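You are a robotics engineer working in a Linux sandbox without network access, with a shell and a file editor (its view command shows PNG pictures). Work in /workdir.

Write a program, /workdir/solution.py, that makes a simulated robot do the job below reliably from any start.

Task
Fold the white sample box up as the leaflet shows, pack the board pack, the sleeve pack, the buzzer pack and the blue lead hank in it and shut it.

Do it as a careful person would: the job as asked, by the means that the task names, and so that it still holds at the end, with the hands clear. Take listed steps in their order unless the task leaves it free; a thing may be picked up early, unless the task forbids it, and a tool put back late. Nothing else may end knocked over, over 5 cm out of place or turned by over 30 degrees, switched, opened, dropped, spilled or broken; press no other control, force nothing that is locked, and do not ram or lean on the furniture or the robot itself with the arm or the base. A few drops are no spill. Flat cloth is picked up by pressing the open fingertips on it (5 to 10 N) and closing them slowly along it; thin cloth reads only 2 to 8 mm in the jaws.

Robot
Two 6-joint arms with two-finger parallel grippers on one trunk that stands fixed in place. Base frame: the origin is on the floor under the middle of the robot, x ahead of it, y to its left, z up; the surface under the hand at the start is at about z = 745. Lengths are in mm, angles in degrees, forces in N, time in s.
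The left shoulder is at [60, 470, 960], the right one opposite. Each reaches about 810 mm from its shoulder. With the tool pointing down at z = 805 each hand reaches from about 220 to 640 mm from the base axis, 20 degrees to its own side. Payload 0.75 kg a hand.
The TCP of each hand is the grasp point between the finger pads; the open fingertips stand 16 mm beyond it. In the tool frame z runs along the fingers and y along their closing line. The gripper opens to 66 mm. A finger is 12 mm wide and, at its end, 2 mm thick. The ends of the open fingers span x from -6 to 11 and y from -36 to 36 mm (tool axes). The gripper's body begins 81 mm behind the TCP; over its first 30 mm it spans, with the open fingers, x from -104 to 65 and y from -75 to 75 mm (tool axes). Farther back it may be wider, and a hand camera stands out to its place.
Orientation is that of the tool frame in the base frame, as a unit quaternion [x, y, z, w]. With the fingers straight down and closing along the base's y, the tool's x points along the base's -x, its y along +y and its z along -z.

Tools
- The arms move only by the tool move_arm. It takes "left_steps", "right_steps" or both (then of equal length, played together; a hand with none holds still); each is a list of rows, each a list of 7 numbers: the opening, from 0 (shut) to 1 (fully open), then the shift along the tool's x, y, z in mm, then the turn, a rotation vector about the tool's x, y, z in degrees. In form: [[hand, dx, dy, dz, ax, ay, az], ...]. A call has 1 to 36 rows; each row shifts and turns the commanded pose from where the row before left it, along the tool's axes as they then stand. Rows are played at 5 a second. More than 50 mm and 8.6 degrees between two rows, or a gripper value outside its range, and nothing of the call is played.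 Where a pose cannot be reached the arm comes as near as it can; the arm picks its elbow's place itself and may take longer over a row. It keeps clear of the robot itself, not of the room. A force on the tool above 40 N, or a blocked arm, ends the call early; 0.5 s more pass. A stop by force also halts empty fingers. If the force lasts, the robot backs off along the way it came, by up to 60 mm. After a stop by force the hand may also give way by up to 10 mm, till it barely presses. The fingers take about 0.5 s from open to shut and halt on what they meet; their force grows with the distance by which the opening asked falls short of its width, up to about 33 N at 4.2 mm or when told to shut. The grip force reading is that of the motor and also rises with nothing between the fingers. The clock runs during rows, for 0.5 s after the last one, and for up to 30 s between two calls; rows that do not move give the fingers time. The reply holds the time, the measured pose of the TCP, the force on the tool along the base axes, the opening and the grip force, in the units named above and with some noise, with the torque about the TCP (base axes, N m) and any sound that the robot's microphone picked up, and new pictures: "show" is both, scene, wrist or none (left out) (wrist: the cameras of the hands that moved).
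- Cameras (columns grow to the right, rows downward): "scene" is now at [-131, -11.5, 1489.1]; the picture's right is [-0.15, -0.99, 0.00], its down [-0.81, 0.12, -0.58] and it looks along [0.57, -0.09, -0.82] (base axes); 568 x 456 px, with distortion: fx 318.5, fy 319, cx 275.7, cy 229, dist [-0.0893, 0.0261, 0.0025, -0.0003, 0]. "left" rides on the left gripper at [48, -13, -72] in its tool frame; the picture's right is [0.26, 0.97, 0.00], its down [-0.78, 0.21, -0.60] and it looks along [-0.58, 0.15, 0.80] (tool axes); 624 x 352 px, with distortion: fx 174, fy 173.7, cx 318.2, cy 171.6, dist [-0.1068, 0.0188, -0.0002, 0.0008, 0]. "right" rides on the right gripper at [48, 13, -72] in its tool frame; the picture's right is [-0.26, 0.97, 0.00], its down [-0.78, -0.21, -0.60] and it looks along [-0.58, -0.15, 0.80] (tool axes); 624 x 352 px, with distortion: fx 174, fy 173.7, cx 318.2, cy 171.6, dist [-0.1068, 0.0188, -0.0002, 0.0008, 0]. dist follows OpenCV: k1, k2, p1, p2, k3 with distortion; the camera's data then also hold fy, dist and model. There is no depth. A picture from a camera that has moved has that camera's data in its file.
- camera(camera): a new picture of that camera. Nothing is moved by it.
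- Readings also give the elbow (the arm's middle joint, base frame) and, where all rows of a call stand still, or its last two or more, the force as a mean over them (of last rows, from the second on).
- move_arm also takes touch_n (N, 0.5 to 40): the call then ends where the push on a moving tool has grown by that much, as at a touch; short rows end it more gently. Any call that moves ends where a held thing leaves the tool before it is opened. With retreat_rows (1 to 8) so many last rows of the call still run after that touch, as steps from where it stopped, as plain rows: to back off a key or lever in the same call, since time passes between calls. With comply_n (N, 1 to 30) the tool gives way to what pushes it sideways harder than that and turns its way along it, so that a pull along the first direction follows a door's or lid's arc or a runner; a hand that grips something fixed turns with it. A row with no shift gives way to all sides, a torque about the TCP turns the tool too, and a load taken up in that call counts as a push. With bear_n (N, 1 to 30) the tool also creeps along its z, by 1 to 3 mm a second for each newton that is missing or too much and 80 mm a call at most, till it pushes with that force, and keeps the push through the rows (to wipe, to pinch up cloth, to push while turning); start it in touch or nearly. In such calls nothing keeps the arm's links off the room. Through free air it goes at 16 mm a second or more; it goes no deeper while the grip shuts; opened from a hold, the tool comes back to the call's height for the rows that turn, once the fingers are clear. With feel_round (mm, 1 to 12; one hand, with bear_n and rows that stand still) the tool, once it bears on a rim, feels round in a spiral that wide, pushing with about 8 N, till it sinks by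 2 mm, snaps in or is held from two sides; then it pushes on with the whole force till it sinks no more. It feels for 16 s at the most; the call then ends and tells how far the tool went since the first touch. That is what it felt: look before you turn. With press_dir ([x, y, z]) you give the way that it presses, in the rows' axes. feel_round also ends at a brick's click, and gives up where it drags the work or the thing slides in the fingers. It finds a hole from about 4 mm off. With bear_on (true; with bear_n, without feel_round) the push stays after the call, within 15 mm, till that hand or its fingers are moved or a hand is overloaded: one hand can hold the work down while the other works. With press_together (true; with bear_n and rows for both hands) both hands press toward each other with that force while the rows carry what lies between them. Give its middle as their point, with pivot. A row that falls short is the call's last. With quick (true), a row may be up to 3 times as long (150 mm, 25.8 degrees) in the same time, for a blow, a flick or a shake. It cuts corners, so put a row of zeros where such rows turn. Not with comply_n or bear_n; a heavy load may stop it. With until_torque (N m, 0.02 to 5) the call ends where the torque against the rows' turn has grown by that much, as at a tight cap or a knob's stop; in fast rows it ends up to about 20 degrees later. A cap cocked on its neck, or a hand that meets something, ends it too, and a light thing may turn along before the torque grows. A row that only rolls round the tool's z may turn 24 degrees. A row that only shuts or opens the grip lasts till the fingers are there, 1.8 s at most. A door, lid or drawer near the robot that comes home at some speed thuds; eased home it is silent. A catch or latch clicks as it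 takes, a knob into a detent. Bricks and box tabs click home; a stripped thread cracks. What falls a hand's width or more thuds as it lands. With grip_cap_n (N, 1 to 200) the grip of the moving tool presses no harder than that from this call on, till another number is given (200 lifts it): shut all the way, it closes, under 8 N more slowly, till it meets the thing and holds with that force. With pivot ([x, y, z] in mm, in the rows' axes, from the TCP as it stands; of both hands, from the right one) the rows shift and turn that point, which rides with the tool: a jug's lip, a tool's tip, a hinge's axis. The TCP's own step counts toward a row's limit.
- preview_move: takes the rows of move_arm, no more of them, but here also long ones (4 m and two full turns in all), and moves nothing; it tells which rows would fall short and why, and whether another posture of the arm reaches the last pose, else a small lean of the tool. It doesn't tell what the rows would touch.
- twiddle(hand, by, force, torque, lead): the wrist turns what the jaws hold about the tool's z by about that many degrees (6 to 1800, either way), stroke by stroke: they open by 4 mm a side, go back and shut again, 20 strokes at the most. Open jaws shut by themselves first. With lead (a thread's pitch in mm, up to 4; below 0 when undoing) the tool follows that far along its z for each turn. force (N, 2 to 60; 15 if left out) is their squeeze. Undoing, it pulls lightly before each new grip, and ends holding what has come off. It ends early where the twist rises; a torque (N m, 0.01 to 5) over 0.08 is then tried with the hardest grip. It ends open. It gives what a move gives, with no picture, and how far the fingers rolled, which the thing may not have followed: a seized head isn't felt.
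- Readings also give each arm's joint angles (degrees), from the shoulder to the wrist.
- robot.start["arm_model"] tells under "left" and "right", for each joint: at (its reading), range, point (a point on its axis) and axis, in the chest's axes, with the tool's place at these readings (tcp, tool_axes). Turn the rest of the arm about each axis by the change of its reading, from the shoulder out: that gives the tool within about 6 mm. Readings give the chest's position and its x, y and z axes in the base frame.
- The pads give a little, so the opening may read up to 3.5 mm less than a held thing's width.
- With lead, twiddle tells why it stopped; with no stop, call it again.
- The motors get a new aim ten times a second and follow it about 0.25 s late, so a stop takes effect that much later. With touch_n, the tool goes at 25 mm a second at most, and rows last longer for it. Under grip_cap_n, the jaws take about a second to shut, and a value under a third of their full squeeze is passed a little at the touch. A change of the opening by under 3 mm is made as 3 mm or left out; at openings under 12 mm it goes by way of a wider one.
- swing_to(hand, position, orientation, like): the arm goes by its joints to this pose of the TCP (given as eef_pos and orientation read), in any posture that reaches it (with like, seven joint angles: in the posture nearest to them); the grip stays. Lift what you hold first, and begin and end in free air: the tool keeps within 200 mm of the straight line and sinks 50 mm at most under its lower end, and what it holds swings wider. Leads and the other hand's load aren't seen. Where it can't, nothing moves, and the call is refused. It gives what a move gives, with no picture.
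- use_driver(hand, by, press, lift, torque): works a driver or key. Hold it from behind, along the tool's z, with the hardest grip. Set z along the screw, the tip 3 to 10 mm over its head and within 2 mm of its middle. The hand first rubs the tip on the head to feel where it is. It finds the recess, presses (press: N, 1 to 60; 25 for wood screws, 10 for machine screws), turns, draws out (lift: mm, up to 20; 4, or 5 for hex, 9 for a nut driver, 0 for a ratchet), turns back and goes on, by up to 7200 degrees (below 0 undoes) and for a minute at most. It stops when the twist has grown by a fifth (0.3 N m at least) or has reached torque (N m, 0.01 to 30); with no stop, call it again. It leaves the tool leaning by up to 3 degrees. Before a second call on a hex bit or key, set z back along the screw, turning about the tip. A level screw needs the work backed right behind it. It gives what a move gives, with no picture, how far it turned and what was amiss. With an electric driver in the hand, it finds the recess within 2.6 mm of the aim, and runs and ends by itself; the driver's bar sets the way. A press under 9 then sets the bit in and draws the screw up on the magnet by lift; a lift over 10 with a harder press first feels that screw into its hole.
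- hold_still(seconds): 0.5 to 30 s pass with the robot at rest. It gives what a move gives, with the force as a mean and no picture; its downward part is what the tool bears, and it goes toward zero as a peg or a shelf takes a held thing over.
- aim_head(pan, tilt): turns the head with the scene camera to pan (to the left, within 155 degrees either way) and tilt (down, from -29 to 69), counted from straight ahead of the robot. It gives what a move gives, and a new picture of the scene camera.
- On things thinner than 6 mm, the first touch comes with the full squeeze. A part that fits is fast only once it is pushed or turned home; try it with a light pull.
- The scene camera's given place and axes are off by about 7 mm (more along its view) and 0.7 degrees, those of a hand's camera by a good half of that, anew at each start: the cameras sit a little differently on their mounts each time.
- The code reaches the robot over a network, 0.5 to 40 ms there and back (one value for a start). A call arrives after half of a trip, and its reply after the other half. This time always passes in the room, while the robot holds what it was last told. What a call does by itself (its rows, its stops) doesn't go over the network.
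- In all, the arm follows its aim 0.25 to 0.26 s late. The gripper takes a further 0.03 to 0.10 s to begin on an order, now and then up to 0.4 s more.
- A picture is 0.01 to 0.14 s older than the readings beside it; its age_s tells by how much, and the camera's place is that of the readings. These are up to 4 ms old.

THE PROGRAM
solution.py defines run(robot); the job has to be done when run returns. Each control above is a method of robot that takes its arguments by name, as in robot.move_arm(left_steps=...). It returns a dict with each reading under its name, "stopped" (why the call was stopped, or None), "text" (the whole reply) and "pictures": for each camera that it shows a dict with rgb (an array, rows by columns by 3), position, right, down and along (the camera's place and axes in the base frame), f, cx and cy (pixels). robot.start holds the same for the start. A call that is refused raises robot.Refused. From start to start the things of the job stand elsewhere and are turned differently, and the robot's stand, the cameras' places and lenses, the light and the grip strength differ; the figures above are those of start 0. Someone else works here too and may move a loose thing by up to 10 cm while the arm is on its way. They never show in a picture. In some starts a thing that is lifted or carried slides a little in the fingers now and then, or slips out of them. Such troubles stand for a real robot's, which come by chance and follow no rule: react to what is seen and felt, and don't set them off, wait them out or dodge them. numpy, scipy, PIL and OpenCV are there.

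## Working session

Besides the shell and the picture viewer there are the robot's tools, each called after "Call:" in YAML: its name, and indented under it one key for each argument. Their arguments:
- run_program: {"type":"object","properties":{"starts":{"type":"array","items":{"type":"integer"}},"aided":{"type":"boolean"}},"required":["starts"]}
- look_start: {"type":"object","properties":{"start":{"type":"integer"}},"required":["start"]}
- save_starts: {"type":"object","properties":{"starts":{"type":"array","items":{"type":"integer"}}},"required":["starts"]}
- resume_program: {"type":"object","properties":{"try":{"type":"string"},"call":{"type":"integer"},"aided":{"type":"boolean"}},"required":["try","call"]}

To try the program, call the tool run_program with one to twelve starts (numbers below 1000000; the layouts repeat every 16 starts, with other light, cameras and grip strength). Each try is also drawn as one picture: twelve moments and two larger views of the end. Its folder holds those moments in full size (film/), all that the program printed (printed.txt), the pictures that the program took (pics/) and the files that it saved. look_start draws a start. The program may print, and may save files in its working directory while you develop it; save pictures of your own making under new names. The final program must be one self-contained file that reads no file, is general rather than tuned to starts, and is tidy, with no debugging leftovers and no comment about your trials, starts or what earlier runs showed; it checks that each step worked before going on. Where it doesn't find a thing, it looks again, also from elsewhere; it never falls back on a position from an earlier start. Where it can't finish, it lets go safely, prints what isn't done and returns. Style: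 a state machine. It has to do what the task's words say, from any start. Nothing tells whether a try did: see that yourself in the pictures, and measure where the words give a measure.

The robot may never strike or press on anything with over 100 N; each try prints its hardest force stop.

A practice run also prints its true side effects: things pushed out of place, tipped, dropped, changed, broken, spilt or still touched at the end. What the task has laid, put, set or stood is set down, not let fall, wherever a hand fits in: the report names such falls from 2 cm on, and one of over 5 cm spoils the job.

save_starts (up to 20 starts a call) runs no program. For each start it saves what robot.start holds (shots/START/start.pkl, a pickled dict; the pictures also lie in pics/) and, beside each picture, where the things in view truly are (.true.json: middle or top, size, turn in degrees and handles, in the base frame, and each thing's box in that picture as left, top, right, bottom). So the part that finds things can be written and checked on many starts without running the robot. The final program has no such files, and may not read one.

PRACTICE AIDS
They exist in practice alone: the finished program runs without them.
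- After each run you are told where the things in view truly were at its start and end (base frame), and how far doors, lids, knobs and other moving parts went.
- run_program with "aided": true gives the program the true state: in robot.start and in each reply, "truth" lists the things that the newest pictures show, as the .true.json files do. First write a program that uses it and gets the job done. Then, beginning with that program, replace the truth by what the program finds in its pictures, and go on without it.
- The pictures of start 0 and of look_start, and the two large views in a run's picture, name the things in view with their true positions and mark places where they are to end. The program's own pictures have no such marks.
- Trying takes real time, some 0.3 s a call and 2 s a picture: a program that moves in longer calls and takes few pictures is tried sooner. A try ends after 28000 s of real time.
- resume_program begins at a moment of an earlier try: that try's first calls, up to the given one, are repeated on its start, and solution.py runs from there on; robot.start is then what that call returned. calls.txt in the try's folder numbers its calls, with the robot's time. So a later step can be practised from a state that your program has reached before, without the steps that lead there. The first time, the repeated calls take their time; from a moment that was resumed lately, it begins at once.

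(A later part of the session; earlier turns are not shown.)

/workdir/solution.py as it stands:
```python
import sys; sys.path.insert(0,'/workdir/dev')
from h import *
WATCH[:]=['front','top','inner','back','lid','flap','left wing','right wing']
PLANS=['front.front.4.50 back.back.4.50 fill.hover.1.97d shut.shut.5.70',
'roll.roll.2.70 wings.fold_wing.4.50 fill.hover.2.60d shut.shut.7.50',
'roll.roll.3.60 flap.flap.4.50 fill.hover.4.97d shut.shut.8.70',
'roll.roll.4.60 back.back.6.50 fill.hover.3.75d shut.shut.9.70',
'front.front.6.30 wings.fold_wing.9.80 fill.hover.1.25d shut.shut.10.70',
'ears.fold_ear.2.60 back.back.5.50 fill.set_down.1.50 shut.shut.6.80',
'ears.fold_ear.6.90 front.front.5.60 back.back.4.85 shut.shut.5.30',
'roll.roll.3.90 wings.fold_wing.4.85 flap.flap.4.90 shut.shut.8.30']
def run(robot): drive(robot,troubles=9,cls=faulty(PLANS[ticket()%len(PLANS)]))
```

```bash
cd /workdir && cat src/b_model.py
```

```text
# ---------------------------------------------------------------- the box

CARD = 3.0


def both_halves(half):
    half = np.array(half, float)
    return np.r_[half, half[::-1] * [-1, 1]]


def make_panels():
    """name: (parent, point of the crease, its axis, outline), on the flat blank.

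    The blank's origin is the middle of its floor, its x points to the right side, its y to the lid.
    """
    panels = {
        'floor': (None, None, None, both_halves([(86.5, -79), (86.5, 79)])),
        'front': ('floor', (0, -79), -EX, both_halves([(86.7, -130.2), (86.7, -79)])),
        'top': ('front', (0, -130.2), -EX, both_halves([(84.2, -136.9), (84.2, -130.2)])),
        'inner': ('top', (0, -136.9), -EX, both_halves(
            [(30, -187.5), (31, -190.5), (64, -190.5), (65, -187.5), (81.5, -187.5), (84.2, -136.9)])),
        'back': ('floor', (0, 79), EX, both_halves([(86.7, 79), (86.7, 130.2)])),
        'lid': ('back', (0, 130.2), EX, both_halves([(82, 130.2), (82, 278.2)])),
        'flap': ('lid', (0, 278.2), EX, both_halves([(77, 278.2), (66, 320.4)])),
    }
    side = np.array([(86.5, -75.8), (138, -75.8), (138, 75.8), (86.5, 75.8)])
    wing = np.array([(82, 136.3), (91, 138.3), (99, 143.4), (107, 152), (116, 165.5), (125, 183), (125, 254.8),
                     (82, 271.5)])
    for s, name in ((1, 'right'), (-1, 'left')):
        panels[name + ' side'] = ('floor', (86.5 * s, 0), -s * EY, (side * [s, 1])[::s])
        for e, end, far in ((1, 'back', 134.3), (-1, 'front', 136.6)):
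            ear = np.array([(90, 75.8), (136, 75.8), (136, far - 20.3), (126, far), (90, far)])
            panels[f'{name} {end} ear'] = (name + ' side', (0, 75.8 * e), e * EX, (ear * [s, e])[::s * e])
        panels[name + ' wing'] = ('lid', (82 * s, 0), -s * EY, (wing * [s, 1])[::s])
    return panels


PANELS = make_panels()
NUMBER = {name: k for k, name in enumerate(PANELS)}
CREASES = list(PANELS)[1:]


def outline_points(step=4.0):
    """Points along all panels' outlines: panel number, place, and the way the outline runs there."""
    rows = []
    for k, panel in enumerate(PANELS.values()):
        for a, b in zip(panel[3], np.roll(panel[3], -1, 0)):
            n = max(1, int(norm(b - a) / step))
            rows += [(k, *(a + (b - a) * (i + 0.5) / n), *unit(b - a), norm(b - a)) for i in range(n)]
    rows = np.array(rows)
    zero = np.zeros(len(rows))
    return rows[:, 0].astype(int), np.c_[rows[:, 1:3], zero], np.c_[rows[:, 3:5], zero], rows[:, 5] > 6


def blank_map():
    """The flat blank in cells of half a millimetre, each with its panel's number or -1."""
    cells = np.full((1100, 600), -1, np.int16)
    for k, panel in enumerate(PANELS.values()):
        cv2.fillPoly(cells, [np.round(2 * (panel[3] + BLANK_ORIGIN)).astype(np.int32)], k)
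    return cells


RIM_PANEL, RIM, RIM_WAY, RIM_LONG = outline_points()
BLANK_ORIGIN = V(150, 200)
BLANK = blank_map()


def panel_frames(place, angles):
    """For each panel the R and t that take its middle plane from the flat blank into the base frame."""
    R, t = [turn(V(place[4], place[5], 0)) @ rz(place[2])], [V(place[0], place[1], TABLE + CARD / 2 + place[3])]
    for name, angle in zip(CREASES, angles):
        parent, point, axis, _ = PANELS[name]
        k, Q, c = NUMBER[parent], turn(axis * angle), V(*point, 0)
        R.append(R[k] @ Q)
        t.append(t[k] + R[k] @ (c - Q @ c))
    return np.array(R), np.array(t)


def first_hit(R, t, eye, rays):
    """The number of the panel that each ray from an eye meets first, or -1."""
    start, way = np.einsum('kj,kji->ki', eye - t, R)[:, None], rays @ R
    depth = (np.sign(start[..., 2]) * CARD / 2 - start[..., 2]) / (way[..., 2] + 1e-12)
    cell = 2 * (start[..., :2] + depth[..., None] * way[..., :2] + BLANK_ORIGIN)
    u, v = np.moveaxis(np.round(cell.clip(0, (599, 1099))).astype(int), -1, 0)
    hit = (BLANK[v, u] == np.arange(len(R))[:, None]) & (depth > 0)
    return np.where(hit.any(0), np.where(hit, depth, np.inf).argmin(0), -1)


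# ---------------------------------------------------------------- pictures

def grid(low, high, cell, height=0.0):
    xs, ys = np.arange(low[0], high[0], cell), np.arange(low[1], high[1], cell)
    return np.stack(np.meshgrid(xs, ys, [TABLE + height], indexing='ij'), -1)[:, :, 0]


def cast(eye, points, height=0.0):
    """Where the lines from an eye through points meet a level plane."""
    d = points - eye
    return (eye + d * (TABLE + height - eye[2]) / np.minimum(d[:, 2:], -10))[:, :2]


class View:
    """A picture, with the camera's pose as the robot reads it. Colours are relative to the table's."""

    def __init__(self, name, picture, q=None):
        self.name, self.q = name, q
        self.rgb = np.asarray(picture['rgb'])
        self.height, self.width = self.rgb.shape[:2]
        self.place = V(*picture['position'])
        u, _, vt = np.linalg.svd(np.c_[picture['right'], picture['down'], picture['along']])
        self.axes = u @ vt
        self.focal = V(picture['f'], picture.get('fy', picture['f']))
        self.centre = V(picture['cx'], picture['cy'])
        self.dist = V(*picture.get('dist', np.zeros(5)))
        self.image = cv2.GaussianBlur(self.rgb.astype(np.float32), (0, 0), 0.7)
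        c = self.sample((self.place, self.axes), grid((280, -300), (560, 560), 8)).reshape(-1, 3)
        brown = c[(tint(c) < -0.22) & (c[:, 1] > 50)]
        self.image /= np.median(brown, 0) if len(brown) > 30 else V(160, 130, 95)

    def project(self, pose, points):
        c = (points - pose[0]) @ pose[1]
        z = np.maximum(c[..., 2], 0.3 * np.hypot(c[..., 0], c[..., 1]) + 1e-6)
        x, y = c[..., 0] / z, c[..., 1] / z
        k1, k2, p1, p2, k3 = self.dist
        r2 = x * x + y * y
        g = 1 + r2 * (k1 + r2 * (k2 + r2 * k3))
        u = x * g + 2 * p1 * x * y + p2 * (r2 + 2 * x * x)
        v = y * g + p1 * (r2 + 2 * y * y) + 2 * p2 * x * y
        return np.stack([u, v], -1) * self.focal + self.centre

    def sees(self, pose, points):
        uv, d = self.project(pose, points), points - pose[0]
        return ((uv > 3).all(-1) & (uv < [self.width - 4, self.height - 4]).all(-1)
                & (d @ pose[1][:, 2] > 0.42 * norm(d, axis=-1)))

    def colours(self, uv):
        return np.stack([map_coordinates(self.image[..., k], [uv[..., 1], uv[..., 0]], order=1, mode='nearest')
                         for k in range(3)], -1)

    def sample(self, pose, points):
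        """The colours at points in space; black where they are out of view."""
        return self.colours(self.project(pose, points)) * self.sees(pose, points)[..., None]


def ramp(value, start, full):
    return np.clip((value - start) / (full - start), 0, 1).astype(np.float32)


def tint(c):
    return np.log((c[..., 2] + 0.05) / (c[..., 0] + 0.05))


def whiteness(c):
    return c[..., 2] - 0.8 * c[..., 0]


def is_table(c):
    return (np.abs(tint(c)) < 0.18) & (c[..., 1] > 0.45) & (c[..., 0] < 1.18 * c[..., 1])


def is_card(c):
    return (tint(c) > 0.2) & (c[..., 1] > 0.9)


def correlate(image, kernel):
    return cv2.filter2D(image, -1, kernel.astype(np.float32), borderType=cv2.BORDER_CONSTANT)


# ---------------------------------------------------------------- what is known of arms, cameras and box

CAMERAS = 'scene', 'left', 'right'

# The table's near and right edges; the foot and the right end of the leaflet that stands at its back.
Table = namedtuple('Table', 'near right foot end')

# A normal points from light to dark, and is a pixel long or a millimetre, whichever is more.
Contour = namedtuple('Contour', 'pick face uv normal shade')


class Fit(namedtuple('Fit', 'x cov good bad')):
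    """A belief after a view, and how many points of the box's outline bear it out or belie it."""

    @property
    def merit(self):
        return self.good - 1.5 * self.bad

    @property
    def sound(self):
        return self.good >= 30 and self.bad < 0.3 * self.good


class Belief:
    """A Gaussian over the joints' reading errors, the cameras' mounts, the box's place and its creases.

    It is refined by fitting the box's outline to pictures.
    """

    def __init__(self):
        spreads = {'box': [30, 30, rad(10), 0.3, 1e-4, 1e-4], 'creases': [1e-4] * len(CREASES),
                   'scene mount': [6] * 3 + [rad(0.7)] * 3}
        for hand in SIDE:
            spreads[hand + ' joints'] = rad([1, 0.6, 0.6, 3, 1.5, 2])
            spreads[hand + ' mount'] = [3.5] * 3 + [rad(0.35)] * 3
        for camera in CAMERAS:
            spreads[camera + ' glare'] = [0.3]
            spreads[camera + ' jitter'] = V(0.4, 0.4, 0.4, *rad([0.1] * 3))
        self.at, n = {}, 0
        for key, s in spreads.items():
            self.at[key] = np.arange(n, n + len(s))
            n += len(s)
        self.at['place'] = self.at['box'][:3]
        self.spreads, self.table = spreads, Table(-1e6, -1e6, 1e6, 1e6)
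        self.x, self.creep, self.cov = np.zeros(n), np.zeros(n), np.zeros((n, n))
        self.forget()

    def __getitem__(self, key):
        return self.x[self.at[key]]

    def suppose(self, index, value, spread):
        """Forget some entries and start them anew."""
        self.x[index] = value
        self.cov[index, :] = self.cov[:, index] = 0
        self.cov[index, index] = np.square(spread)

    def forget(self):
        """Start anew, with no more than a rough idea of where the flat blank lies."""
        self.calibrated = False
        for key, spread in self.spreads.items():
            self.suppose(self.at[key], self[key] if key == 'box' else 0, spread)

    def loosen(self, mm):
        """Allow for the box having moved by about this much, and for its free creases having crept."""
        self.creep[self.at['place']] = mm, mm, mm / 150
        self.cov += np.diag(self.creep ** 2)

    def freeze(self):
        """Take the arms' and cameras' errors as known. What is left of them is put down to each picture's jitter."""
        self.calibrated = True
        for key in self.at:
            if key.endswith(('joints', 'mount')):
                self.suppose(self.at[key], self[key], 1e-4)

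    def crease(self, name):
        return self.at['creases'][CREASES.index(name)]

    def angle(self, name):
        return deg(self.x[self.crease(name)])

    def bend(self, name, angle, spread=0.005):
        self.suppose(self.crease(name), rad(angle), rad(spread))
        self.creep[self.crease(name)] = rad(spread) / 3

    def bent(self, angles):
        """A guess with other angles at some creases."""
        x = self.x.copy()
        for name, angle in angles.items():
            x[self.crease(name)] = rad(angle)
        return x

    def frames(self, x=None):
        x = self.x if x is None else x
        return panel_frames(x[self.at['box']], x[self.at['creases']])

    def camera(self, view, x=None):
        """Where a view's camera truly was."""
        x = self.x if x is None else x
        p, R = view.place, view.axes
        if view.q is not None:
            p0, R0 = forward(view.name, view.q)
            p1, R1 = forward(view.name, view.q + x[self.at[view.name + ' joints']])
            p, R = p1 + R1 @ R0.T @ (p - p0), R1 @ R0.T @ R
        m = x[self.at[view.name + ' mount']] + x[self.at[view.name + ' jitter']]
        return p + R @ m[:3], R @ turn(m[3:])

    def rim(self, x=None, pick=slice(None), face=1):
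        """Outline points on the panels' inner (1) or outer (-1) face."""
        (R, t), k = self.frames(x), RIM_PANEL[pick]
        return np.einsum('nij,nj->ni', R[k], RIM[pick] + np.multiply.outer(face, EZ * CARD / 2)) + t[k]

    @staticmethod
    def fill(outlines, shape):
        mask = np.zeros(shape, np.uint8)
        for k in range(len(PANELS)):
            cv2.fillPoly(mask, [np.round(outlines[RIM_PANEL == k].clip(-3000, 3000) * 8).astype(np.int32)], 1, shift=3)
        return cv2.morphologyEx(mask, cv2.MORPH_CLOSE, np.ones((5, 5), np.uint8))

    def shadow(self, view, height=0.0):
        """The box's outlines, cast from a view's camera on a level plane."""
        return cast(self.camera(view)[0], self.rim(), height)

    def cover(self, view, points, margin):
        """Where on a level grid of points the box shows in a view."""
        cell = points[1, 0, 0] - points[0, 0, 0]
        outlines = (self.shadow(view, points[0, 0, 2] - TABLE) - points[0, 0, :2]) / cell
        size = int(margin / cell) * 2 + 1
        return cv2.dilate(self.fill(outlines[:, ::-1], points.shape[:2]), np.ones((size, size), np.uint8))

    def contour(self, view, x):
        """The outline points at which a view should show lit card beside the table or a shaded wall."""
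        pose, (R, t) = self.camera(view, x), self.frames(x)
        faces = np.sign(np.einsum('ki,ki->k', R[:, :, 2], pose[0] - t))
        lit = np.append((faces > 0) | (faces * R[:, 2, 2] > 0.35), False)
        face = faces[RIM_PANEL]
        points = self.rim(x, face=face)
        pick = np.flatnonzero(RIM_LONG & view.sees(pose, points))
        face, points, k = face[pick], points[pick], RIM_PANEL[pick]
        rays, way = points - pose[0], np.einsum('nij,nj->ni', R[k], RIM_WAY[pick])
        out = np.cross(rays, way) * face[:, None]
        pixel = rays @ pose[1][:, 2] / view.focal[0]
        out *= (np.maximum(pixel, 1) / (norm(out, axis=1) + 1e-9))[:, None]
        own, inner, near, far = (first_hit(R, t, pose[0], rays + steps * out) for steps in (-0.7, -2.5, 2.5, 5))
        behind, open_air = cast(pose[0], points)[:, 0], (near < 0) & (far < 0)
        keep = ((own == k) & (lit[inner] == lit[k]) & (lit[near] != lit[k]) & (lit[far] != lit[k])
                & (~open_air | (behind < self.table.foot - 4)))
        cut_shows = (np.cross(way, R[k, :, 2]) * rays).sum(1) < 0
        face = np.where(~lit[k] & cut_shows, -face, face)[keep]
        points = self.rim(x, pick[keep], face)
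        uv = view.project(pose, points)
        along = view.project(pose, points + 0.5 * way[keep]) - uv
        length = (faces * np.where(lit[:-1], 1, -1))[k[keep]] / np.minimum(pixel[keep], 1)
        normal = np.c_[-along[:, 1], along[:, 0]] * (length / (norm(along, axis=1) + 1e-9))[:, None]
        return Contour(pick[keep], face, uv, normal, (~open_air | (behind < self.table.near + 4))[keep])

    def slopes(self, view, x, free, contour):
        """How far each contour point moves along its normal with each free entry."""
        def pixels(y):
            uv = view.project(self.camera(view, y), self.rim(y, contour.pick, contour.face))
            return (uv * contour.normal).sum(1) / (contour.normal ** 2).sum(1) + y[self.at[view.name + ' glare'][0]]
        base, J = pixels(x), np.zeros((len(contour.pick), len(x)))
        for i in free:
            y = x.copy()
            y[i] += 1e-4
            J[:, i] = (pixels(y) - base) / 1e-4
        return J

    @staticmethod
    def find_edges(view, contour, reach):
        """Along each normal, how far off the step from lit card to table or shade lies, and whether there is one."""
        s = np.arange(-reach - 3.5, reach + 3.6, 0.5)
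        c = view.colours(contour.uv[:, None] + s[None, :, None] * contour.normal[:, None])
        step = whiteness(c[:, 5:-9]) - whiteness(c[:, 9:-5])
        inside, outside = c[:, :-14], c[:, 14:]
        browner = (tint(outside) < np.minimum(0.3, tint(inside) - 0.15)) & (outside[..., 1] > 0.12)
        greyer = contour.shade[:, None] & (outside[..., 1] > 0.65) & (outside[..., 1] < 0.8 * inside[..., 1])
        fits = (browner | greyer) & (tint(inside) > 0.1) & (inside[..., 1] > 0.6)
        score = step * fits / (1 + (s[7:-7] / (reach + 1)) ** 2)
        i, k = np.arange(len(c)), score.argmax(1).clip(1, step.shape[1] - 2)
        a, b, d = step[i, k - 1], step[i, k], step[i, k + 1]
        found = (score[i, k] > 0.06) & (b >= a) & (b >= d)
        return s[k + 7] + 0.25 * (a - d) / np.minimum(a - 2 * b + d, -1e-9), found

    def fit(self, view, guess=None, reaches=(16, 16, 8, 8, 4, 4, 2.5, 2.5)):
        """The belief after a view, starting from its own mean or from another guess."""
        x = mean = self.x if guess is None else guess
        fit = Fit(x, self.cov, 0, 0)
        keys = ['box', 'creases'] + [k for k in self.at if k.startswith(view.name)]
        free = [i for k in keys for i in self.at[k] if self.cov[i, i] > 1e-7]
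        prior = np.linalg.inv(self.cov)
        for reach in reaches:
            contour = self.contour(view, x)
            if len(contour.pick) < 5:
                break
            off, found = self.find_edges(view, contour, reach)
            off = off - x[self.at[view.name + ' glare'][0]]
            J = self.slopes(view, x, free, contour)
            scale, dx = max(0.5, reach / 5), np.zeros(len(x))
            for _ in range(5):
                w = found / (1 + ((off - J @ dx) / scale) ** 2) ** (2 if reach < 5 else 1) / (2 * scale) ** 2
                cov = np.linalg.inv(prior + J.T @ (J * w[:, None]))
                dx = cov @ (J.T @ (w * off) + prior @ (mean - x))
            x = x + dx
            good = found & (np.abs(off - J @ dx) < 1.2)
            inside, outside = (view.colours(contour.uv + steps * contour.normal) for steps in (-2, 3))
            bad = (is_table(inside) | is_card(outside)) & ~contour.shade
            fit = Fit(x, cov, int(good.sum()), int((bad & ~good).sum()))
        return fit

    def best_fit(self, view, guesses):
        """The best of the fits from several guesses at the creases; the first stands unless clearly beaten."""
        fits = [self.fit(view, self.bent(guess)) for guess in guesses]
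        return max(fits, key=lambda fit: fit.merit + max(12, fit.good / 8) * (fit is fits[0]))

    def search(self, view, turns, cell=4.0):
        """The box's place, turned by one of `turns`, where the view shows its shape best."""
        points = grid((150, -400), (720, 720), cell)
        c = view.sample(self.camera(view), points)
        white = ramp(whiteness(c), 0.3, 0.6) * (c[..., 1] > 0.8) - is_table(c)
        outlines, half, best = self.shadow(view) - self['place'][:2], int(380 / cell), (-np.inf,)
        for angle in turns:
            inside = self.fill((outlines @ rz(angle)[:2, :2].T / cell + half)[:, ::-1], (2 * half + 1,) * 2)
            band = np.ones((11, 11), np.uint8)
            score = correlate(white, 2.0 * inside - cv2.dilate(inside, band) - 0.8 * cv2.erode(inside, band))
            best = max(best, (score.max(), *points.reshape(-1, 3)[score.argmax(), :2], angle))
        return V(best[1], best[2], wrap(self['place'][2] + best[3]))

    def adopt(self, fit):
        self.x, self.cov = fit.x.copy(), (fit.cov + fit.cov.T) / 2
        for camera in CAMERAS:
            key = camera + ' jitter'
            self.suppose(self.at[key], 0, self.spreads[key] * (2.5 if self.calibrated and camera in SIDE else 1))


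# ---------------------------------------------------------------- the table and the packs

Pack = namedtuple('Pack', 'name length width height labelled')
Spot = namedtuple('Spot', 'point yaw')
BOARD, SLEEVE, BUZZER, HANK = PACKS = (
    Pack('board pack', 66, 42, 20, True), Pack('sleeve pack', 56, 40, 18, True),
    Pack('buzzer pack', 58, 36, 18, True), Pack('blue lead hank', 66, 36, 20, False))


def colour_on_table(pack, c):
    """How like a pack's own colour (pink, black, orange or blue) some colours are."""
    r, g, b = np.moveaxis(np.log(c + 0.05), -1, 0)
    return {BOARD: ramp(r + 0.7 * b - 1.7 * g, 0.08, 0.3) * ramp(b - g, -0.1, 0.1),
            SLEEVE: ramp(c[..., 0], 0.8, 0.45) * ramp(b - r, 0.05, 0.2),
            BUZZER: ramp(r - b, 0.12, 0.45),
            HANK: ramp(b - r, 0.15, 0.9) * ramp(c[..., 0], 1.15, 0.8) * ramp(c[..., 2], 0.45, 0.8)}[pack]


def colour_on_card(pack, c, floor):
    """The same in the box's shade, judged against colours from its floor."""
    low, high = np.percentile(floor[:, 1], [55, 85])
    white = np.median(floor[(floor[:, 1] >= low) & (floor[:, 1] <= high)], 0)
    r, g, b = np.moveaxis(np.log((c + 0.03) / (white + 0.03)), -1, 0)
    return {BOARD: ramp(r + 0.7 * b - 1.7 * g, 0.15, 0.45) * ramp(b - g, -0.1, 0.1),
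            SLEEVE: ramp(g, -0.4, -1) * ramp(np.abs(r - b), 0.5, 0.25),
            BUZZER: ramp(r - b, 0.4, 1) * ramp(g - b, 0, 0.3),
            HANK: ramp(b - r, 0.15, 0.6)}[pack] * (c[..., 1] > 0)


def stencils(pack, cell, blur):
    """For each yaw, the weights that average over a pack's face, over its rim, and over a wider band round its face."""
    reach = np.arange(-int(52 / cell), int(52 / cell) + 1) * cell
    x, y = np.meshgrid(reach, reach, indexing='ij')
    for yaw in rad(np.arange(0, 180, 3 * cell)):
        out = np.maximum(np.abs(x * np.cos(yaw) + y * np.sin(yaw)) - pack.length / 2,
                         np.abs(y * np.cos(yaw) - x * np.sin(yaw)) - pack.width / 2)
        face = ramp(out, cell / 2 - 2.5, -cell / 2 - 2.5)
        rim, band = (ramp(out, end + cell / 2, end - cell / 2) - face for end in (blur, 8))
        yield face / face.sum(), rim / rim.sum(), band / band.sum()


def best_spot(scores, least, points, base, taken):
    """The best of the scores for each yaw and point, away from points that are taken; None if it is too low."""
    for point in taken:
        scores = scores * (norm(points[..., :2] - point[:2], axis=-1) > 33)
    k, i, j = np.unravel_index(scores.argmax(), scores.shape)
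    return Spot(V(*points[i, j, :2], TABLE + base), np.pi * k / len(scores)) if scores[k, i, j] > least else None


def find_on_table(belief, view, pack, low, high, cell, taken=()):
    """Where a pack shows best on the table between two corners: a white label in a coloured rim, or a blue patch."""
    points = grid(V(*low) - 50, V(*high) + 50, cell, pack.height * (1 if pack.labelled else 0.7))
    c = view.sample(belief.camera(view), points)
    colour, white = colour_on_table(pack, c), ramp(c[..., 1], 1.05, 1.45)
    shapes, rims = [], []
    for face, rim, band in stencils(pack, cell, 2):
        shapes.append(correlate(white, face - rim) if pack.labelled else correlate(colour, face - band))
        rims.append(correlate(colour, band - face) if pack.labelled else np.ones_like(colour))
    peaks = shapes == cv2.dilate(np.max(shapes, 0), np.ones((int(15 / cell) * 2 + 1,) * 2, np.uint8))
    allowed = (((points[..., :2] >= low) & (points[..., :2] <= high)).all(-1) & (belief.cover(view, points, 10) == 0)
               & ((points[..., 0] < belief.table.foot) | (points[..., 1] < belief.table.end - 35)))
    return best_spot(shapes * ramp(np.array(rims), 0, 0.2) ** 0.5 * peaks * allowed, 0.2, points, 0, taken)


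def find_in_box(belief, view, pack, taken=(), cell=1.5):
    """Where a pack shows best on the box's floor: a thin coloured rim, or a blue patch."""
    pose, middle = belief.camera(view), belief['place'][:2]
    points = grid(middle - 120, middle + 120, cell, CARD + pack.height * (1 if pack.labelled else 0.7))
    floor = view.sample(pose, grid(middle - 65, middle + 65, 4, CARD)).reshape(-1, 3)
    colour = colour_on_card(pack, view.sample(pose, points), floor)
    thin = cv2.morphologyEx(colour, cv2.MORPH_TOPHAT, np.ones((int(14 / cell),) * 2, np.uint8))
    scores = [correlate(thin, rim - face) if pack.labelled else correlate(colour, face - band)
              for face, rim, band in stencils(pack, cell, 0.5)]
    return best_spot(scores * (np.abs(points[..., :2] - middle) < 70).all(-1), 0.28, points, CARD, taken)


def find_table(belief, view, cell=4.0):
    """The table's edges, and where the leaflet stands behind the blank."""
    points = grid((150, -600), (900, 560), cell)
    c, card = view.sample(belief.camera(view), points), belief.cover(view, points, 8)
    _, parts = cv2.connectedComponents(cv2.morphologyEx(is_table(c) | card, cv2.MORPH_OPEN, np.ones((3, 3), np.uint8)))
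    top = parts == np.bincount(parts[card > 0]).argmax()
    x, y = np.where(top, points[..., 0], np.nan), np.where(top, points[..., 1], np.nan)
    xs, ys = points[:, 0, 0], points[0, :, 1]
    near = np.median(np.fmin.reduce(x[:, (ys > -250) & (ys < 300)], 0, initial=xs[-1]))
    right = np.median(np.fmin.reduce(y[(xs > near + 20) & (xs < near + 250)], 1, initial=0))
    foot = np.percentile(np.fmax.reduce(x[:, (ys > 0) & (ys < 450)], 0, initial=xs[0]), 20)
    leaflet = is_card(c[np.abs(xs - min(foot + 110, 850)) < 40]).mean(0) > 0.7
    return Table(near, right, foot, ys[leaflet].min(initial=300))
```

```bash
cd /workdir && cat src/c_motion.py
```

```text
# ---------------------------------------------------------------- moving the soft arms

TCP, TIP, JAW = V(0, 0, 0), V(0, 0, 16), 66.0
SAG = rad([0, .114, .101, .124, .327, 0])           # per N m of weight
PLAY = rad([.156, .467, .183, .136, .203, .167])    # by which friction holds a joint back
PLAY_LOADED = rad([0, .08, .069, .175, .021, 0])    # more of it, per N m of load
STIFFNESS = V(70, 265, 227, 78, 37, 10)             # N m / rad

# A way puts the point `tip` of the tool at `point`; what it leaves out stays as it was.
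Way = namedtuple('Way', 'point axes opening push tip', defaults=(None,) * 5)
Step = namedtuple('Step', 'q opening push tip')


def dwell(rows, **change):
    return [Way(**change)] + [Way()] * (rows - 1)


class Frame(namedtuple('Frame', 'axes origin')):
    """A frame in which ways are laid out."""

    def point(self, *local):
        return self.origin + self.axes @ V(*local)

    def local(self, point):
        return (point - self.origin) @ self.axes

    def way(self, point=None, axes=None, opening=None, push=None, tip=None):
        return Way(None if point is None else self.point(*point), None if axes is None else self.axes @ axes,
                   opening, None if push is None else self.axes @ (push * np.ones(3)), tip)


class Arm:
    """An arm's state, and the rows that take it along a way in spite of its sag and friction."""

    def __init__(self, hand, belief, reply):
        self.hand, self.belief = hand, belief
        self.read(reply)
        self.goal = Step(self.q, JAW, np.zeros(3), TIP)
        self.lean, self.command, self.doubt = np.zeros(6), self.aim(self.goal, 0), 1.0

    def read(self, reply):
        self.q = read_joints(reply, self.hand)
        self.opening = reply[self.hand + '_opening']

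    def pose(self, q, tip=TIP):
        p, R = forward(self.hand, q + self.belief[self.hand + ' joints'])
        return p + R @ tip, R

    def where(self, tip=TIP):
        return self.pose(self.q, tip)[0]

    def lag(self):
        """From where the working point is to where it should be."""
        return self.pose(self.goal.q, self.goal.tip)[0] - self.where(self.goal.tip)

    def solve(self, point, axes, tip=TIP, near=None):
        """The joint readings that put `tip` at a point, or None."""
        error = self.belief[self.hand + ' joints']
        q = inverse(self.hand, point - axes @ tip, axes, near)
        return None if q is None or (q - error < LOW).any() or (q - error > HIGH).any() else q - error

    def reaches(self, point, axes, tip=TIP):
        q = self.solve(point, axes, tip)
        return q is not None and q[2] > rad(28) and q[1] < rad(66) and np.abs(q[3:]).max() < rad(165)

    def eased(self, point, axes, tip=TIP):
        """The axes, leant away from the shoulder as little as brings the point within easy reach."""
        across = unit(np.cross(point - shoulder(self.hand), EZ))
        for lean in rad(np.arange(0, 80, 3)):
            if self.reaches(point, turn(across * lean) @ axes, tip):
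                return turn(across * lean) @ axes
        raise Trouble(f'the {self.hand} arm does not reach {np.round(point)}')

    def give(self, step):
        """How far the joints yield under a step's push."""
        p, R, points, axes = chain(self.hand, step.q)
        return np.cross(axes, p + R @ step.tip - points) @ step.push * 1e-3 / STIFFNESS

    def aim(self, step, lean):
        """The pose to command so that the arm comes to rest at a step, pushing as it says."""
        p, R, points, axes = chain(self.hand, step.q)
        weight = np.zeros(6)
        for mass, centre, n in ((1.0, (points[0] + points[2]) / 2, 2), (0.9, (points[2] + points[3]) / 2, 4),
                                (0.9, points[3] + R[:, 2] * 90, 6)):
            weight[:n] += 9.81e-3 * mass * (np.cross(centre - points[:n], -EZ) * axes[:n]).sum(1)
        give = self.give(step)
        friction = PLAY + PLAY_LOADED * np.abs(weight - give * STIFFNESS)
        return forward(self.hand, step.q - SAG * weight + friction * lean + give)

    def rows(self, steps):
        rows = []
        for step in steps:
            self.lean = np.clip(self.lean + (step.q - self.goal.q + 0.4 * self.give(step)) / rad(0.06), -1, 1)
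            self.goal = step
            (p0, R0), (p1, R1) = self.command, self.aim(step, self.lean)
            shift, twist = R0.T @ (p1 - p0), rotvec(R0.T @ R1)
            k = min(1, 49.5 / (norm(shift) + 1e-9), rad(8.5) / (norm(twist) + 1e-9))
            rows.append(np.r_[np.clip(step.opening / JAW, 0, 1), k * shift, deg(k * twist)].tolist())
            self.command = p0 + R0 @ shift * k, R0 @ turn(twist * k)
        return rows

    def learn(self, gain):
        """At rest in free air: infer from where the arm is what command it is following."""
        (p0, R0), (p1, R1) = self.command, self.aim(self.goal._replace(q=self.q), self.lean)
        self.command = p0 + gain * (p1 - p0), R0 @ turn(gain * rotvec(R0.T @ R1))

    def halt(self, settled):
        """A move has ended early. Unless the arm has settled since, its command is the pose that it reads."""
        self.goal, self.doubt = self.goal._replace(q=self.q, push=np.zeros(3)), 1.0
        self.command = self.aim(self.goal, self.lean) if settled else forward(self.hand, self.q)

    def line(self, ways, pace=20.0, swing=5.0, start=None):
        """Steps along straight lines through the ways, of at most `pace` mm and `swing` degrees."""
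        last, steps = start or self.goal, []
        for way in ways:
            tip = way.tip if way.tip is not None else last.tip if way.point is None else TIP
            p, R = self.pose(last.q, tip)
            point = p if way.point is None else way.point
            twist = np.zeros(3) if way.axes is None else rotvec(R.T @ way.axes)
            opening = last.opening if way.opening is None else way.opening
            push, before = last.push if way.push is None else way.push * np.ones(3), last.push
            n = int(max(1, np.ceil(norm(point - p) / pace - 0.01), np.ceil(deg(norm(twist)) / swing - 0.01)))
            for k in np.arange(1, n + 1) / n:
                q = last.q if way.point is None else self.solve(p + (point - p) * k, R @ turn(twist * k), tip, last.q)
                if q is None or np.abs(q - last.q).max() > rad(40):
                    raise Trouble(f'the {self.hand} arm does not reach {np.round(point)}')
                last = Step(q, opening, before + (push - before) * k, tip)
                steps.append(last)
        return steps

    def follows(self, ways):
        """Whether the arm can go through the ways once it is at the first."""
        q = self.solve(ways[0].point, ways[0].axes)
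        with contextlib.suppress(Trouble):
            return q is not None and bool(self.line(ways, start=self.goal._replace(q=q)))
        return False

    def swing(self, q, opening, last, floor):
        """Steps straight through joint space, raised wherever the fingertips would pass under `floor`."""
        poses = [self.pose(last.q + (q - last.q) * k) for k in np.linspace(0, 1, 13)]
        need = [max(norm(b[0] - a[0]) / 36, deg(norm(rotvec(a[1].T @ b[1]))) / 7.2) for a, b in zip(poses, poses[1:])]
        n = int(max(1, np.ceil(12 * max(need)), np.ceil(np.abs(q - last.q).max() / rad(10))))
        floor, steps = min(floor, poses[0][0][2], poses[-1][0][2]), []
        for k in np.arange(1, n + 1) / n:
            between = last.q + (q - last.q) * k
            p, R = self.pose(between)
            raised = self.solve(p + EZ * max(0, floor - p[2]), R, TIP, between)
            steps.append(Step(between if raised is None else raised, opening, np.zeros(3), TIP))
        return steps

    def route(self, way, height):
        """Steps up to a height over the table, across, and down to a way."""
        tip, steps = TIP if way.tip is None else way.tip, []
        p, R = self.pose(self.goal.q)
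        if p[2] < TABLE + height - 5:
            up = V(*p[:2], TABLE + height)
            steps = self.line([Way(up, self.eased(up, R), push=0)])
        last, top = ([self.goal] + steps)[-1], V(*way.point[:2], max(way.point[2], TABLE + height))
        q = self.solve(top, self.eased(top, way.axes, tip), tip)
        steps += self.swing(q, last.opening if way.opening is None else way.opening, last, TABLE + height)
        return steps + self.line([way], start=steps[-1])


class Rig:
    """Both arms and the cameras."""

    def __init__(self, robot):
        self.robot, self.belief = robot, Belief()
        self.arms = {hand: Arm(hand, self.belief, robot.start) for hand in SIDE}
        self.left, self.right = self.arms.values()
        self.heard = ''

    def call(self, control, **arguments):
        try:
            reply = getattr(self.robot, control)(**arguments)
        except self.robot.Refused as refusal:
            raise Trouble(f'{control} was refused: {refusal}') from None
        self.heard += str(reply.get('heard') or '')
        return reply

    def take(self, reply):
        for arm in self.arms.values():
            arm.read(reply)
        return reply

    def play(self, plans, free=False, **options):
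        """Play steps, given for one arm or both; `free` says that they end touching nothing."""
        n = max(map(len, plans.values()))
        plans = {arm: [steps[(i * len(steps) - 1) // n] for i in range(1, n + 1)] for arm, steps in plans.items()}
        for i in range(0, n, 36):
            rows = {arm.hand + '_steps': arm.rows(steps[i:i + 36]) for arm, steps in plans.items()}
            reply = self.take(self.call('move_arm', **rows, **options))
            stopped, short = reply['stopped'], [reply[key] for key in reply if 'out of reach' in key]
            if stopped or short:
                for arm in self.arms.values() if stopped else plans:
                    arm.halt(settled=not stopped or (arm in plans and 'force' in stopped))
                raise Trouble(f'a move ended early: {stopped or short[0]}')
        for arm in plans if free else ():
            arm.learn(arm.doubt)
            arm.doubt = max(0.3, arm.doubt / (1 + arm.doubt))

    def move(self, arm, *ways, pace=20.0, swing=5.0, **options):
        self.play({arm: arm.line(ways, pace, swing)}, **options)

    def travel(self, arm, way, height=80, **options):
        self.play({arm: arm.route(way, height)}, free=True, **options)

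    def park(self, *arms, height=110):
        """Take arms out of the head camera's view of the table."""
        self.play({arm: arm.route(Way(V(290, 430 * SIDE[arm.hand], 960), DOWN, JAW), height) for arm in arms},
                  free=True, grip_cap_n=200)

    def wait(self, seconds):
        self.take(self.call('hold_still', seconds=seconds))

    def look(self, name, aim=None):
        """A new picture; with `aim`, the head is first turned to that pan and tilt."""
        reply = self.call('camera', camera=name) if aim is None else self.call('aim_head', pan=aim[0], tilt=aim[1])
        return View(name, reply['pictures'][name], self.arms[name].q if name in self.arms else None)
```

```bash
cd /workdir && cat src/d_bench.py src/z_run.py src/head.txt build.py
```

```text
# ---------------------------------------------------------------- finding and handling the things

# Calibration poses about a target: along and across the line from the shoulder, height, the two leans, spin.
CALIBRATION = [(0, 0, 140, 0, 0, 130), (50, 10, 80, .5, 0, -40), (-50, 0, 80, .25, -.35, 85),
               (0, 40, 80, .1, .35, 180), (40, -50, 80, .45, -.25, -120)]
HEAD_AIMS = [(5, 52), (22, 48), (-12, 48), (5, 62)]


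class Bench(Rig):
    """The rig with what it knows of the table, the box and the packs."""

    def __init__(self, robot):
        super().__init__(robot)
        self.holding = {}       # arm: the part of the box that it holds
        self.spots = {}         # pack: where it lies on the table
        self.packed = {}        # pack: where it lies in the box, in the box's frame
        self.load = None        # the pack in the right hand, and its frame at the fingertips

    @property
    def table(self):
        return self.belief.table

    @property
    def loose(self):
        return [pack for pack in PACKS if pack not in self.packed]

    @property
    def box(self):
        """The frame on the table under the middle of the box's floor."""
        x, y, yaw, rise = self.belief['box'][:4]
        return Frame(rz(yaw), V(x, y, TABLE + rise))

    def panel(self, name, pitch=0.0, angles=None):
        """The flat blank's frame as it rides on a panel, with the box tipped about its front edge."""
        R, t = (part[NUMBER[name]] for part in self.belief.frames(self.belief.bent(angles or {})))
        Q, edge = turn(self.box.axes[:, 0] * rad(pitch)), self.box.point(0, -80.5, 0)
        return Frame(Q @ R, edge + Q @ (t - edge))

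    @property
    def headroom(self):
        """The height at which fingertips pass over all of the box."""
        return max(80, self.belief.rim()[:, 2].max() - TABLE + 35)

    def sight(self, camera, moved=None, guesses=({},), turns=40, aim=None):
        """Fit the box to a new picture, from each guess at its creases; search if it is not where it was."""
        view, belief = self.look(camera, aim), self.belief
        belief.loosen((3 if self.holding else 6) if moved is None else moved)
        for name in set().union(*guesses):
            belief.bend(name, belief.angle(name), 7)
        fit = belief.best_fit(view, guesses)
        if not fit.sound and turns:
            lost = copy.deepcopy(belief)
            lost.suppose(lost.at['place'], lost.search(view, rad(np.arange(-turns, turns + 1, 5))), (15, 15, 0.1))
            fit = max(fit, lost.best_fit(view, guesses), key=lambda f: f.merit)
        if fit.sound:
            belief.adopt(fit)
        return view if fit.sound else None

    def locate(self, *cameras, **options):
        """Find the box with the first of the cameras that shows it."""
        for camera in cameras:
            view = self.sight(camera, **options)
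            if view:
                return view
        raise Trouble('the box is not seen')

    def overview(self, **options):
        """Find the box with the head camera, turning the head if need be."""
        for aim in HEAD_AIMS:
            view = self.sight('scene', aim=aim, **options)
            if view:
                return view
        raise Trouble('the box is not seen')

    def approach(self, arm, way, height=80, **options):
        """Go to a way that is clear of the box, and look from there."""
        aimed = self.box.origin
        self.travel(arm, way, height)
        self.locate(arm.hand, 'scene', **options)
        if norm(self.box.origin - aimed) > 20:
            raise Trouble('the box has moved')

    def calibrate_arm(self, arm, target):
        """Learn an arm's joint errors and its camera's mount from views of the blank."""
        belief, out = self.belief, unit((target - shoulder(arm.hand)) * [1, 1, 0])
        across, used = np.cross(EZ, out) * SIDE[arm.hand], 0
        for along, aside, height, lean, tilt, spin in CALIBRATION:
            point = target + along * out + aside * across + height * EZ
            axes = tool(lean * out + tilt * across - EZ, x=np.cos(rad(spin)) * out + np.sin(rad(spin)) * across)
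            self.travel(arm, Way(point, arm.eased(point, axes), JAW), height=75)
            view, guesses = self.look(arm.hand), np.tile(belief.x, (3, 1))
            guesses[:, belief.at[arm.hand + ' joints'][3]] += rad([0, -4, 4])
            fit = max((belief.fit(view, guess) for guess in guesses[:1 if used else 3]), key=lambda f: f.merit)
            if fit.sound:
                belief.adopt(fit)
                used += 1
        if used < 4:
            raise Trouble(f'the {arm.hand} camera does not show the blank')

    def carry(self, arm, x, y, yaw=0.0):
        """Slide the box, which the arm grips, to a place."""
        box, (p, R) = self.box, arm.pose(arm.goal.q)
        there = Frame(rz(rad(yaw)), V(x, y, box.origin[2]))
        self.move(arm, there.way(box.local(p), box.axes.T @ R), pace=12, swing=3)
        self.belief.x[self.belief.at['place']] = x, y, rad(yaw)
        self.belief.loosen(2)

    def grip(self, arm, low, high, what, rows=5, **options):
        """Shut the jaws, and check that they hold something of the right thickness."""
        self.move(arm, *dwell(rows, opening=0), **options)
        if not low < arm.opening < high:
            raise Trouble(f'the {arm.hand} hand missed {what}')

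    # ------------------------------------------------------------ packs

    def find_packs(self, view, packs):
        """Note where some packs show on the table."""
        near, right, foot, _ = self.table
        for pack in sorted(packs, key=lambda pack: pack is SLEEVE):
            taken = [spot.point for other, spot in self.spots.items() if other is not pack]
            spot = find_on_table(self.belief, view, pack, (near, right), (foot + 90, 400), 2.5, taken)
            if spot:
                self.spots[pack] = spot

    def find_inside(self, pack):
        """Where the right hand's camera shows a pack in the box, or None."""
        view = self.sight('right') or self.look('right')
        return find_in_box(self.belief, view, pack, [self.box.point(*spot.point) for spot in self.packed.values()])

    def find_again(self, pack, spot):
        """Where the right hand's camera shows a pack near a spot, or None."""
        if spot.point[2] > TABLE:
            return self.find_inside(pack)
        return find_on_table(self.belief, self.look('right'), pack, spot.point[:2] - 45, spot.point[:2] + 45, 1.5,
                             [other.point for other in self.spots.values()])

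    def seek(self, pack):
        """Look for a pack with the head camera, then with the right hand's camera from several places."""
        self.spots.pop(pack, None)
        self.park(self.right)
        self.find_packs(self.look('scene'), self.loose)
        for x, y in ((360, -260), (460, -200), (460, -70), (360, -120)):
            if pack not in self.spots:
                point = V(x, y, TABLE + 150)
                self.travel(self.right, Way(point, self.right.eased(point, DOWN), JAW), height=150)
                self.find_packs(self.look('right'), [pack])
        if pack not in self.spots:
            raise Trouble(f'the {pack.name} is not found')

    def over(self, spot, height):
        """The way with the right hand's jaws across a pack."""
        along = V(np.cos(spot.yaw), np.sin(spot.yaw), 0)
        axes = tool(-EZ, x=-along if along @ (1, 0.3, 0) > 0 else along)
        point = spot.point + height * EZ
        return Way(point, self.right.eased(point, axes))

    def in_reach(self, spot):
        return norm((spot.point - shoulder('right'))[:2]) < 610

    def drag(self, pack):
        """Press on a pack that lies too far off and draw it nearer."""
        arm, spot = self.right, self.spots[pack]
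        off = (spot.point - shoulder('right')) * [1, 1, 0]
        back = unit(-unit(off) - 0.3 * EY)
        start = spot.point + 6 * back + pack.height * EZ
        end = start + back * (norm(off) - 555)
        tip = V(6, 0, 16)
        axes = arm.eased(start, tool(-EZ - 0.4 * back, x=back), tip)
        self.move(arm, Way(start + 12 * EZ, axes, 22, tip=tip), free=True)
        self.move(arm, Way(start, tip=tip), *dwell(2, push=-6 * EZ), Way(push=2 * back - 6 * EZ), Way(end, tip=tip),
                  Way(push=0), Way(end + 30 * EZ, tip=tip), pace=8)
        self.spots[pack] = spot._replace(point=spot.point + end - start)

    def grasp(self, pack, spot):
        """Go down on a pack and grip it across its width; if that fails, open and rise again."""
        arm, way = self.right, self.over(spot, 4)
        by_the_box = np.abs(self.box.local(spot.point)[:2]).max() < 140
        rise, opening = (58, pack.width + 12) if by_the_box else (32, JAW)
        way = way._replace(point=way.point + EZ * abs(way.axes[2, 1]) * pack.width / 2, opening=opening)
        self.travel(arm, way._replace(point=way.point + rise * EZ), height=rise + 4)
        self.move(arm, way, Way(), pace=10)
        if arm.lag()[2] > -8:
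            self.move(arm, *dwell(6, opening=0), grip_cap_n=20)
            if abs(arm.opening - pack.width + 1.5) < 6:
                p, R = arm.pose(arm.q)
                self.load = pack, Frame(R.T @ rz(spot.yaw), R.T @ (spot.point - p))
                return True
        self.move(arm, *dwell(4, opening=opening), Way(way.point + 66 * EZ))
        return False

    def pick(self, pack):
        """Find a pack from close by, draw it nearer if need be, and grip it."""
        arm = self.right
        for _ in range(8):
            if pack not in self.spots:
                self.seek(pack)
            spot = self.spots.pop(pack)
            above, out = self.over(spot, 85), unit((spot.point - shoulder('right')) * [1, 1, 0])
            axes = above.axes if self.in_reach(spot) else arm.eased(above.point, tool(0.4 * out - EZ, x=-out))
            self.travel(arm, Way(above.point, axes, JAW), height=85)
            seen = self.find_again(pack, spot)
            if not seen:
                continue
            self.spots[pack] = seen
            if norm(seen.point - spot.point) > 22:
                continue
            if not self.in_reach(seen):
                self.drag(pack)
                continue
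            if self.grasp(pack, seen):
                del self.spots[pack]
                return
        raise Trouble(f'the {pack.name} cannot be picked up')

    def over_place(self, point, yaw, height):
        """The way that has the gripped pack at a height over a place."""
        (pack, held), arm = self.load, self.right
        R, tip = arm.pose(arm.goal.q)[1], TIP + held.origin
        lengthwise = rz(yaw) if (R @ held.axes)[:, 0] @ rz(yaw)[:, 0] > 0 else rz(yaw + np.pi)
        axes = arm.eased(point, lengthwise @ held.axes.T, tip)
        tilt = np.abs((axes @ held.axes)[2, :2]) @ (pack.length / 2, pack.width / 2)
        return Way(point + EZ * (height + tilt), axes, tip=tip)

    def hover(self, point, yaw, height):
        """Lift the gripped pack and carry it over a place."""
        pack, way, p = self.load[0], self.over_place(point, yaw, height), self.right.pose(self.right.goal.q)[0]
        self.move(self.right, Way(V(*p[:2], point[2] + height + 4)), way, Way(), swing=6)
        if self.right.opening < pack.width - 10:
            raise Trouble(f'the {pack.name} slipped out')

    def set_down(self, point, yaw, height):
        """Set the gripped pack down on a place, let go of it and rise to a height."""
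        arm, pack, way = self.right, self.load[0], self.over_place(point, yaw, 0)
        self.move(arm, way._replace(point=way.point + 12 * EZ), Way(), pace=12)
        self.move(arm, way._replace(point=way.point + arm.lag() * [1, 1, 0]), Way(push=-2 * EZ), Way(), pace=5)
        self.load = None
        self.move(arm, *dwell(4, opening=pack.width + 7, push=0), way._replace(point=way.point + height * EZ),
                  pace=12, grip_cap_n=200)

    def put_aside(self, height):
        pack, place = self.load[0], self.free_place()
        self.hover(place, 0, height)
        self.set_down(place, 0, 36)
        self.spots[pack] = Spot(place, 0.0)

    def free_place(self):
        """A place on the right of the table, clear of the other packs."""
        near, right, _, _ = self.table
        places = grid((max(near + 50, 300), max(right + 42, -380)), (min(near + 270, 540), -175), 5).reshape(-1, 3)
        room = np.min([np.full(len(places), 95)] + [norm(places - s.point, axis=1) for s in self.spots.values()], 0)
        return places[np.argmax(room - 0.05 * norm(places - (350, -300, TABLE), axis=1))]

    # ------------------------------------------------------------ going from state to state

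    def let_go(self):
        """Set down what is carried, open the hands, draw them back along the fingers and park them."""
        if self.load and abs(self.right.opening - self.load[0].width) < 10:
            with contextlib.suppress(Trouble):
                self.put_aside(66)
        self.load = None
        self.holding.clear()
        for arm in (self.right, self.left):
            with contextlib.suppress(Trouble):
                self.move(arm, *dwell(4, opening=min(JAW, arm.opening + 20), push=0), grip_cap_n=200)
        for arm in sorted((self.right, self.left), key=lambda arm: -arm.where()[2]):
            p, R = arm.pose(arm.goal.q)
            with contextlib.suppress(Trouble):
                self.move(arm, Way(p - 50 * R[:, 2]), pace=12, free=True)
            with contextlib.suppress(Trouble):
                self.park(arm, height=self.headroom)

    def step(self, state):
        """Carry out a state and give the next one. After trouble, let go and see how the box is now."""
        self.tries[state] += 1
        try:
            return getattr(self, state)()
        except Trouble as trouble:
            self.note(state, trouble)
        self.let_go()
        with contextlib.suppress(Trouble):
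            self.overview(moved=12, guesses=DOUBTS.get(state, [{}]))
        return state

    @staticmethod
    def note(state, trouble):
        print(f'{state}: {trouble}')


def run(robot):
    job, state = Job(robot), 'survey'
    while state != 'finished' and job.tries[state] < MOST_TRIES:
        state = job.step(state)
    if state != 'finished':
        job.let_go()
        print('Not done:', ', '.join(dict.fromkeys(list(STATES.values())[list(STATES).index(state):])))
"""Fold the sample box as its leaflet shows, pack the four packs in it and shut it.

The job is a state machine (class Job). The box is modelled as hinged panels, whose outline is fitted to the
pictures; the same fit calibrates the arms and cameras at the start.
"""
import glob,sys
src=open('/workdir/src/head.txt').read()+''.join(open(f).read() for f in sorted(glob.glob('/workdir/src/*.py')))
compile(src,'solution.py','exec'); open(sys.argv[1] if len(sys.argv)>1 else '/workdir/solution.py','w').write(src); print(len(src.splitlines()),'lines, widest',max(map(len,src.splitlines())))
```

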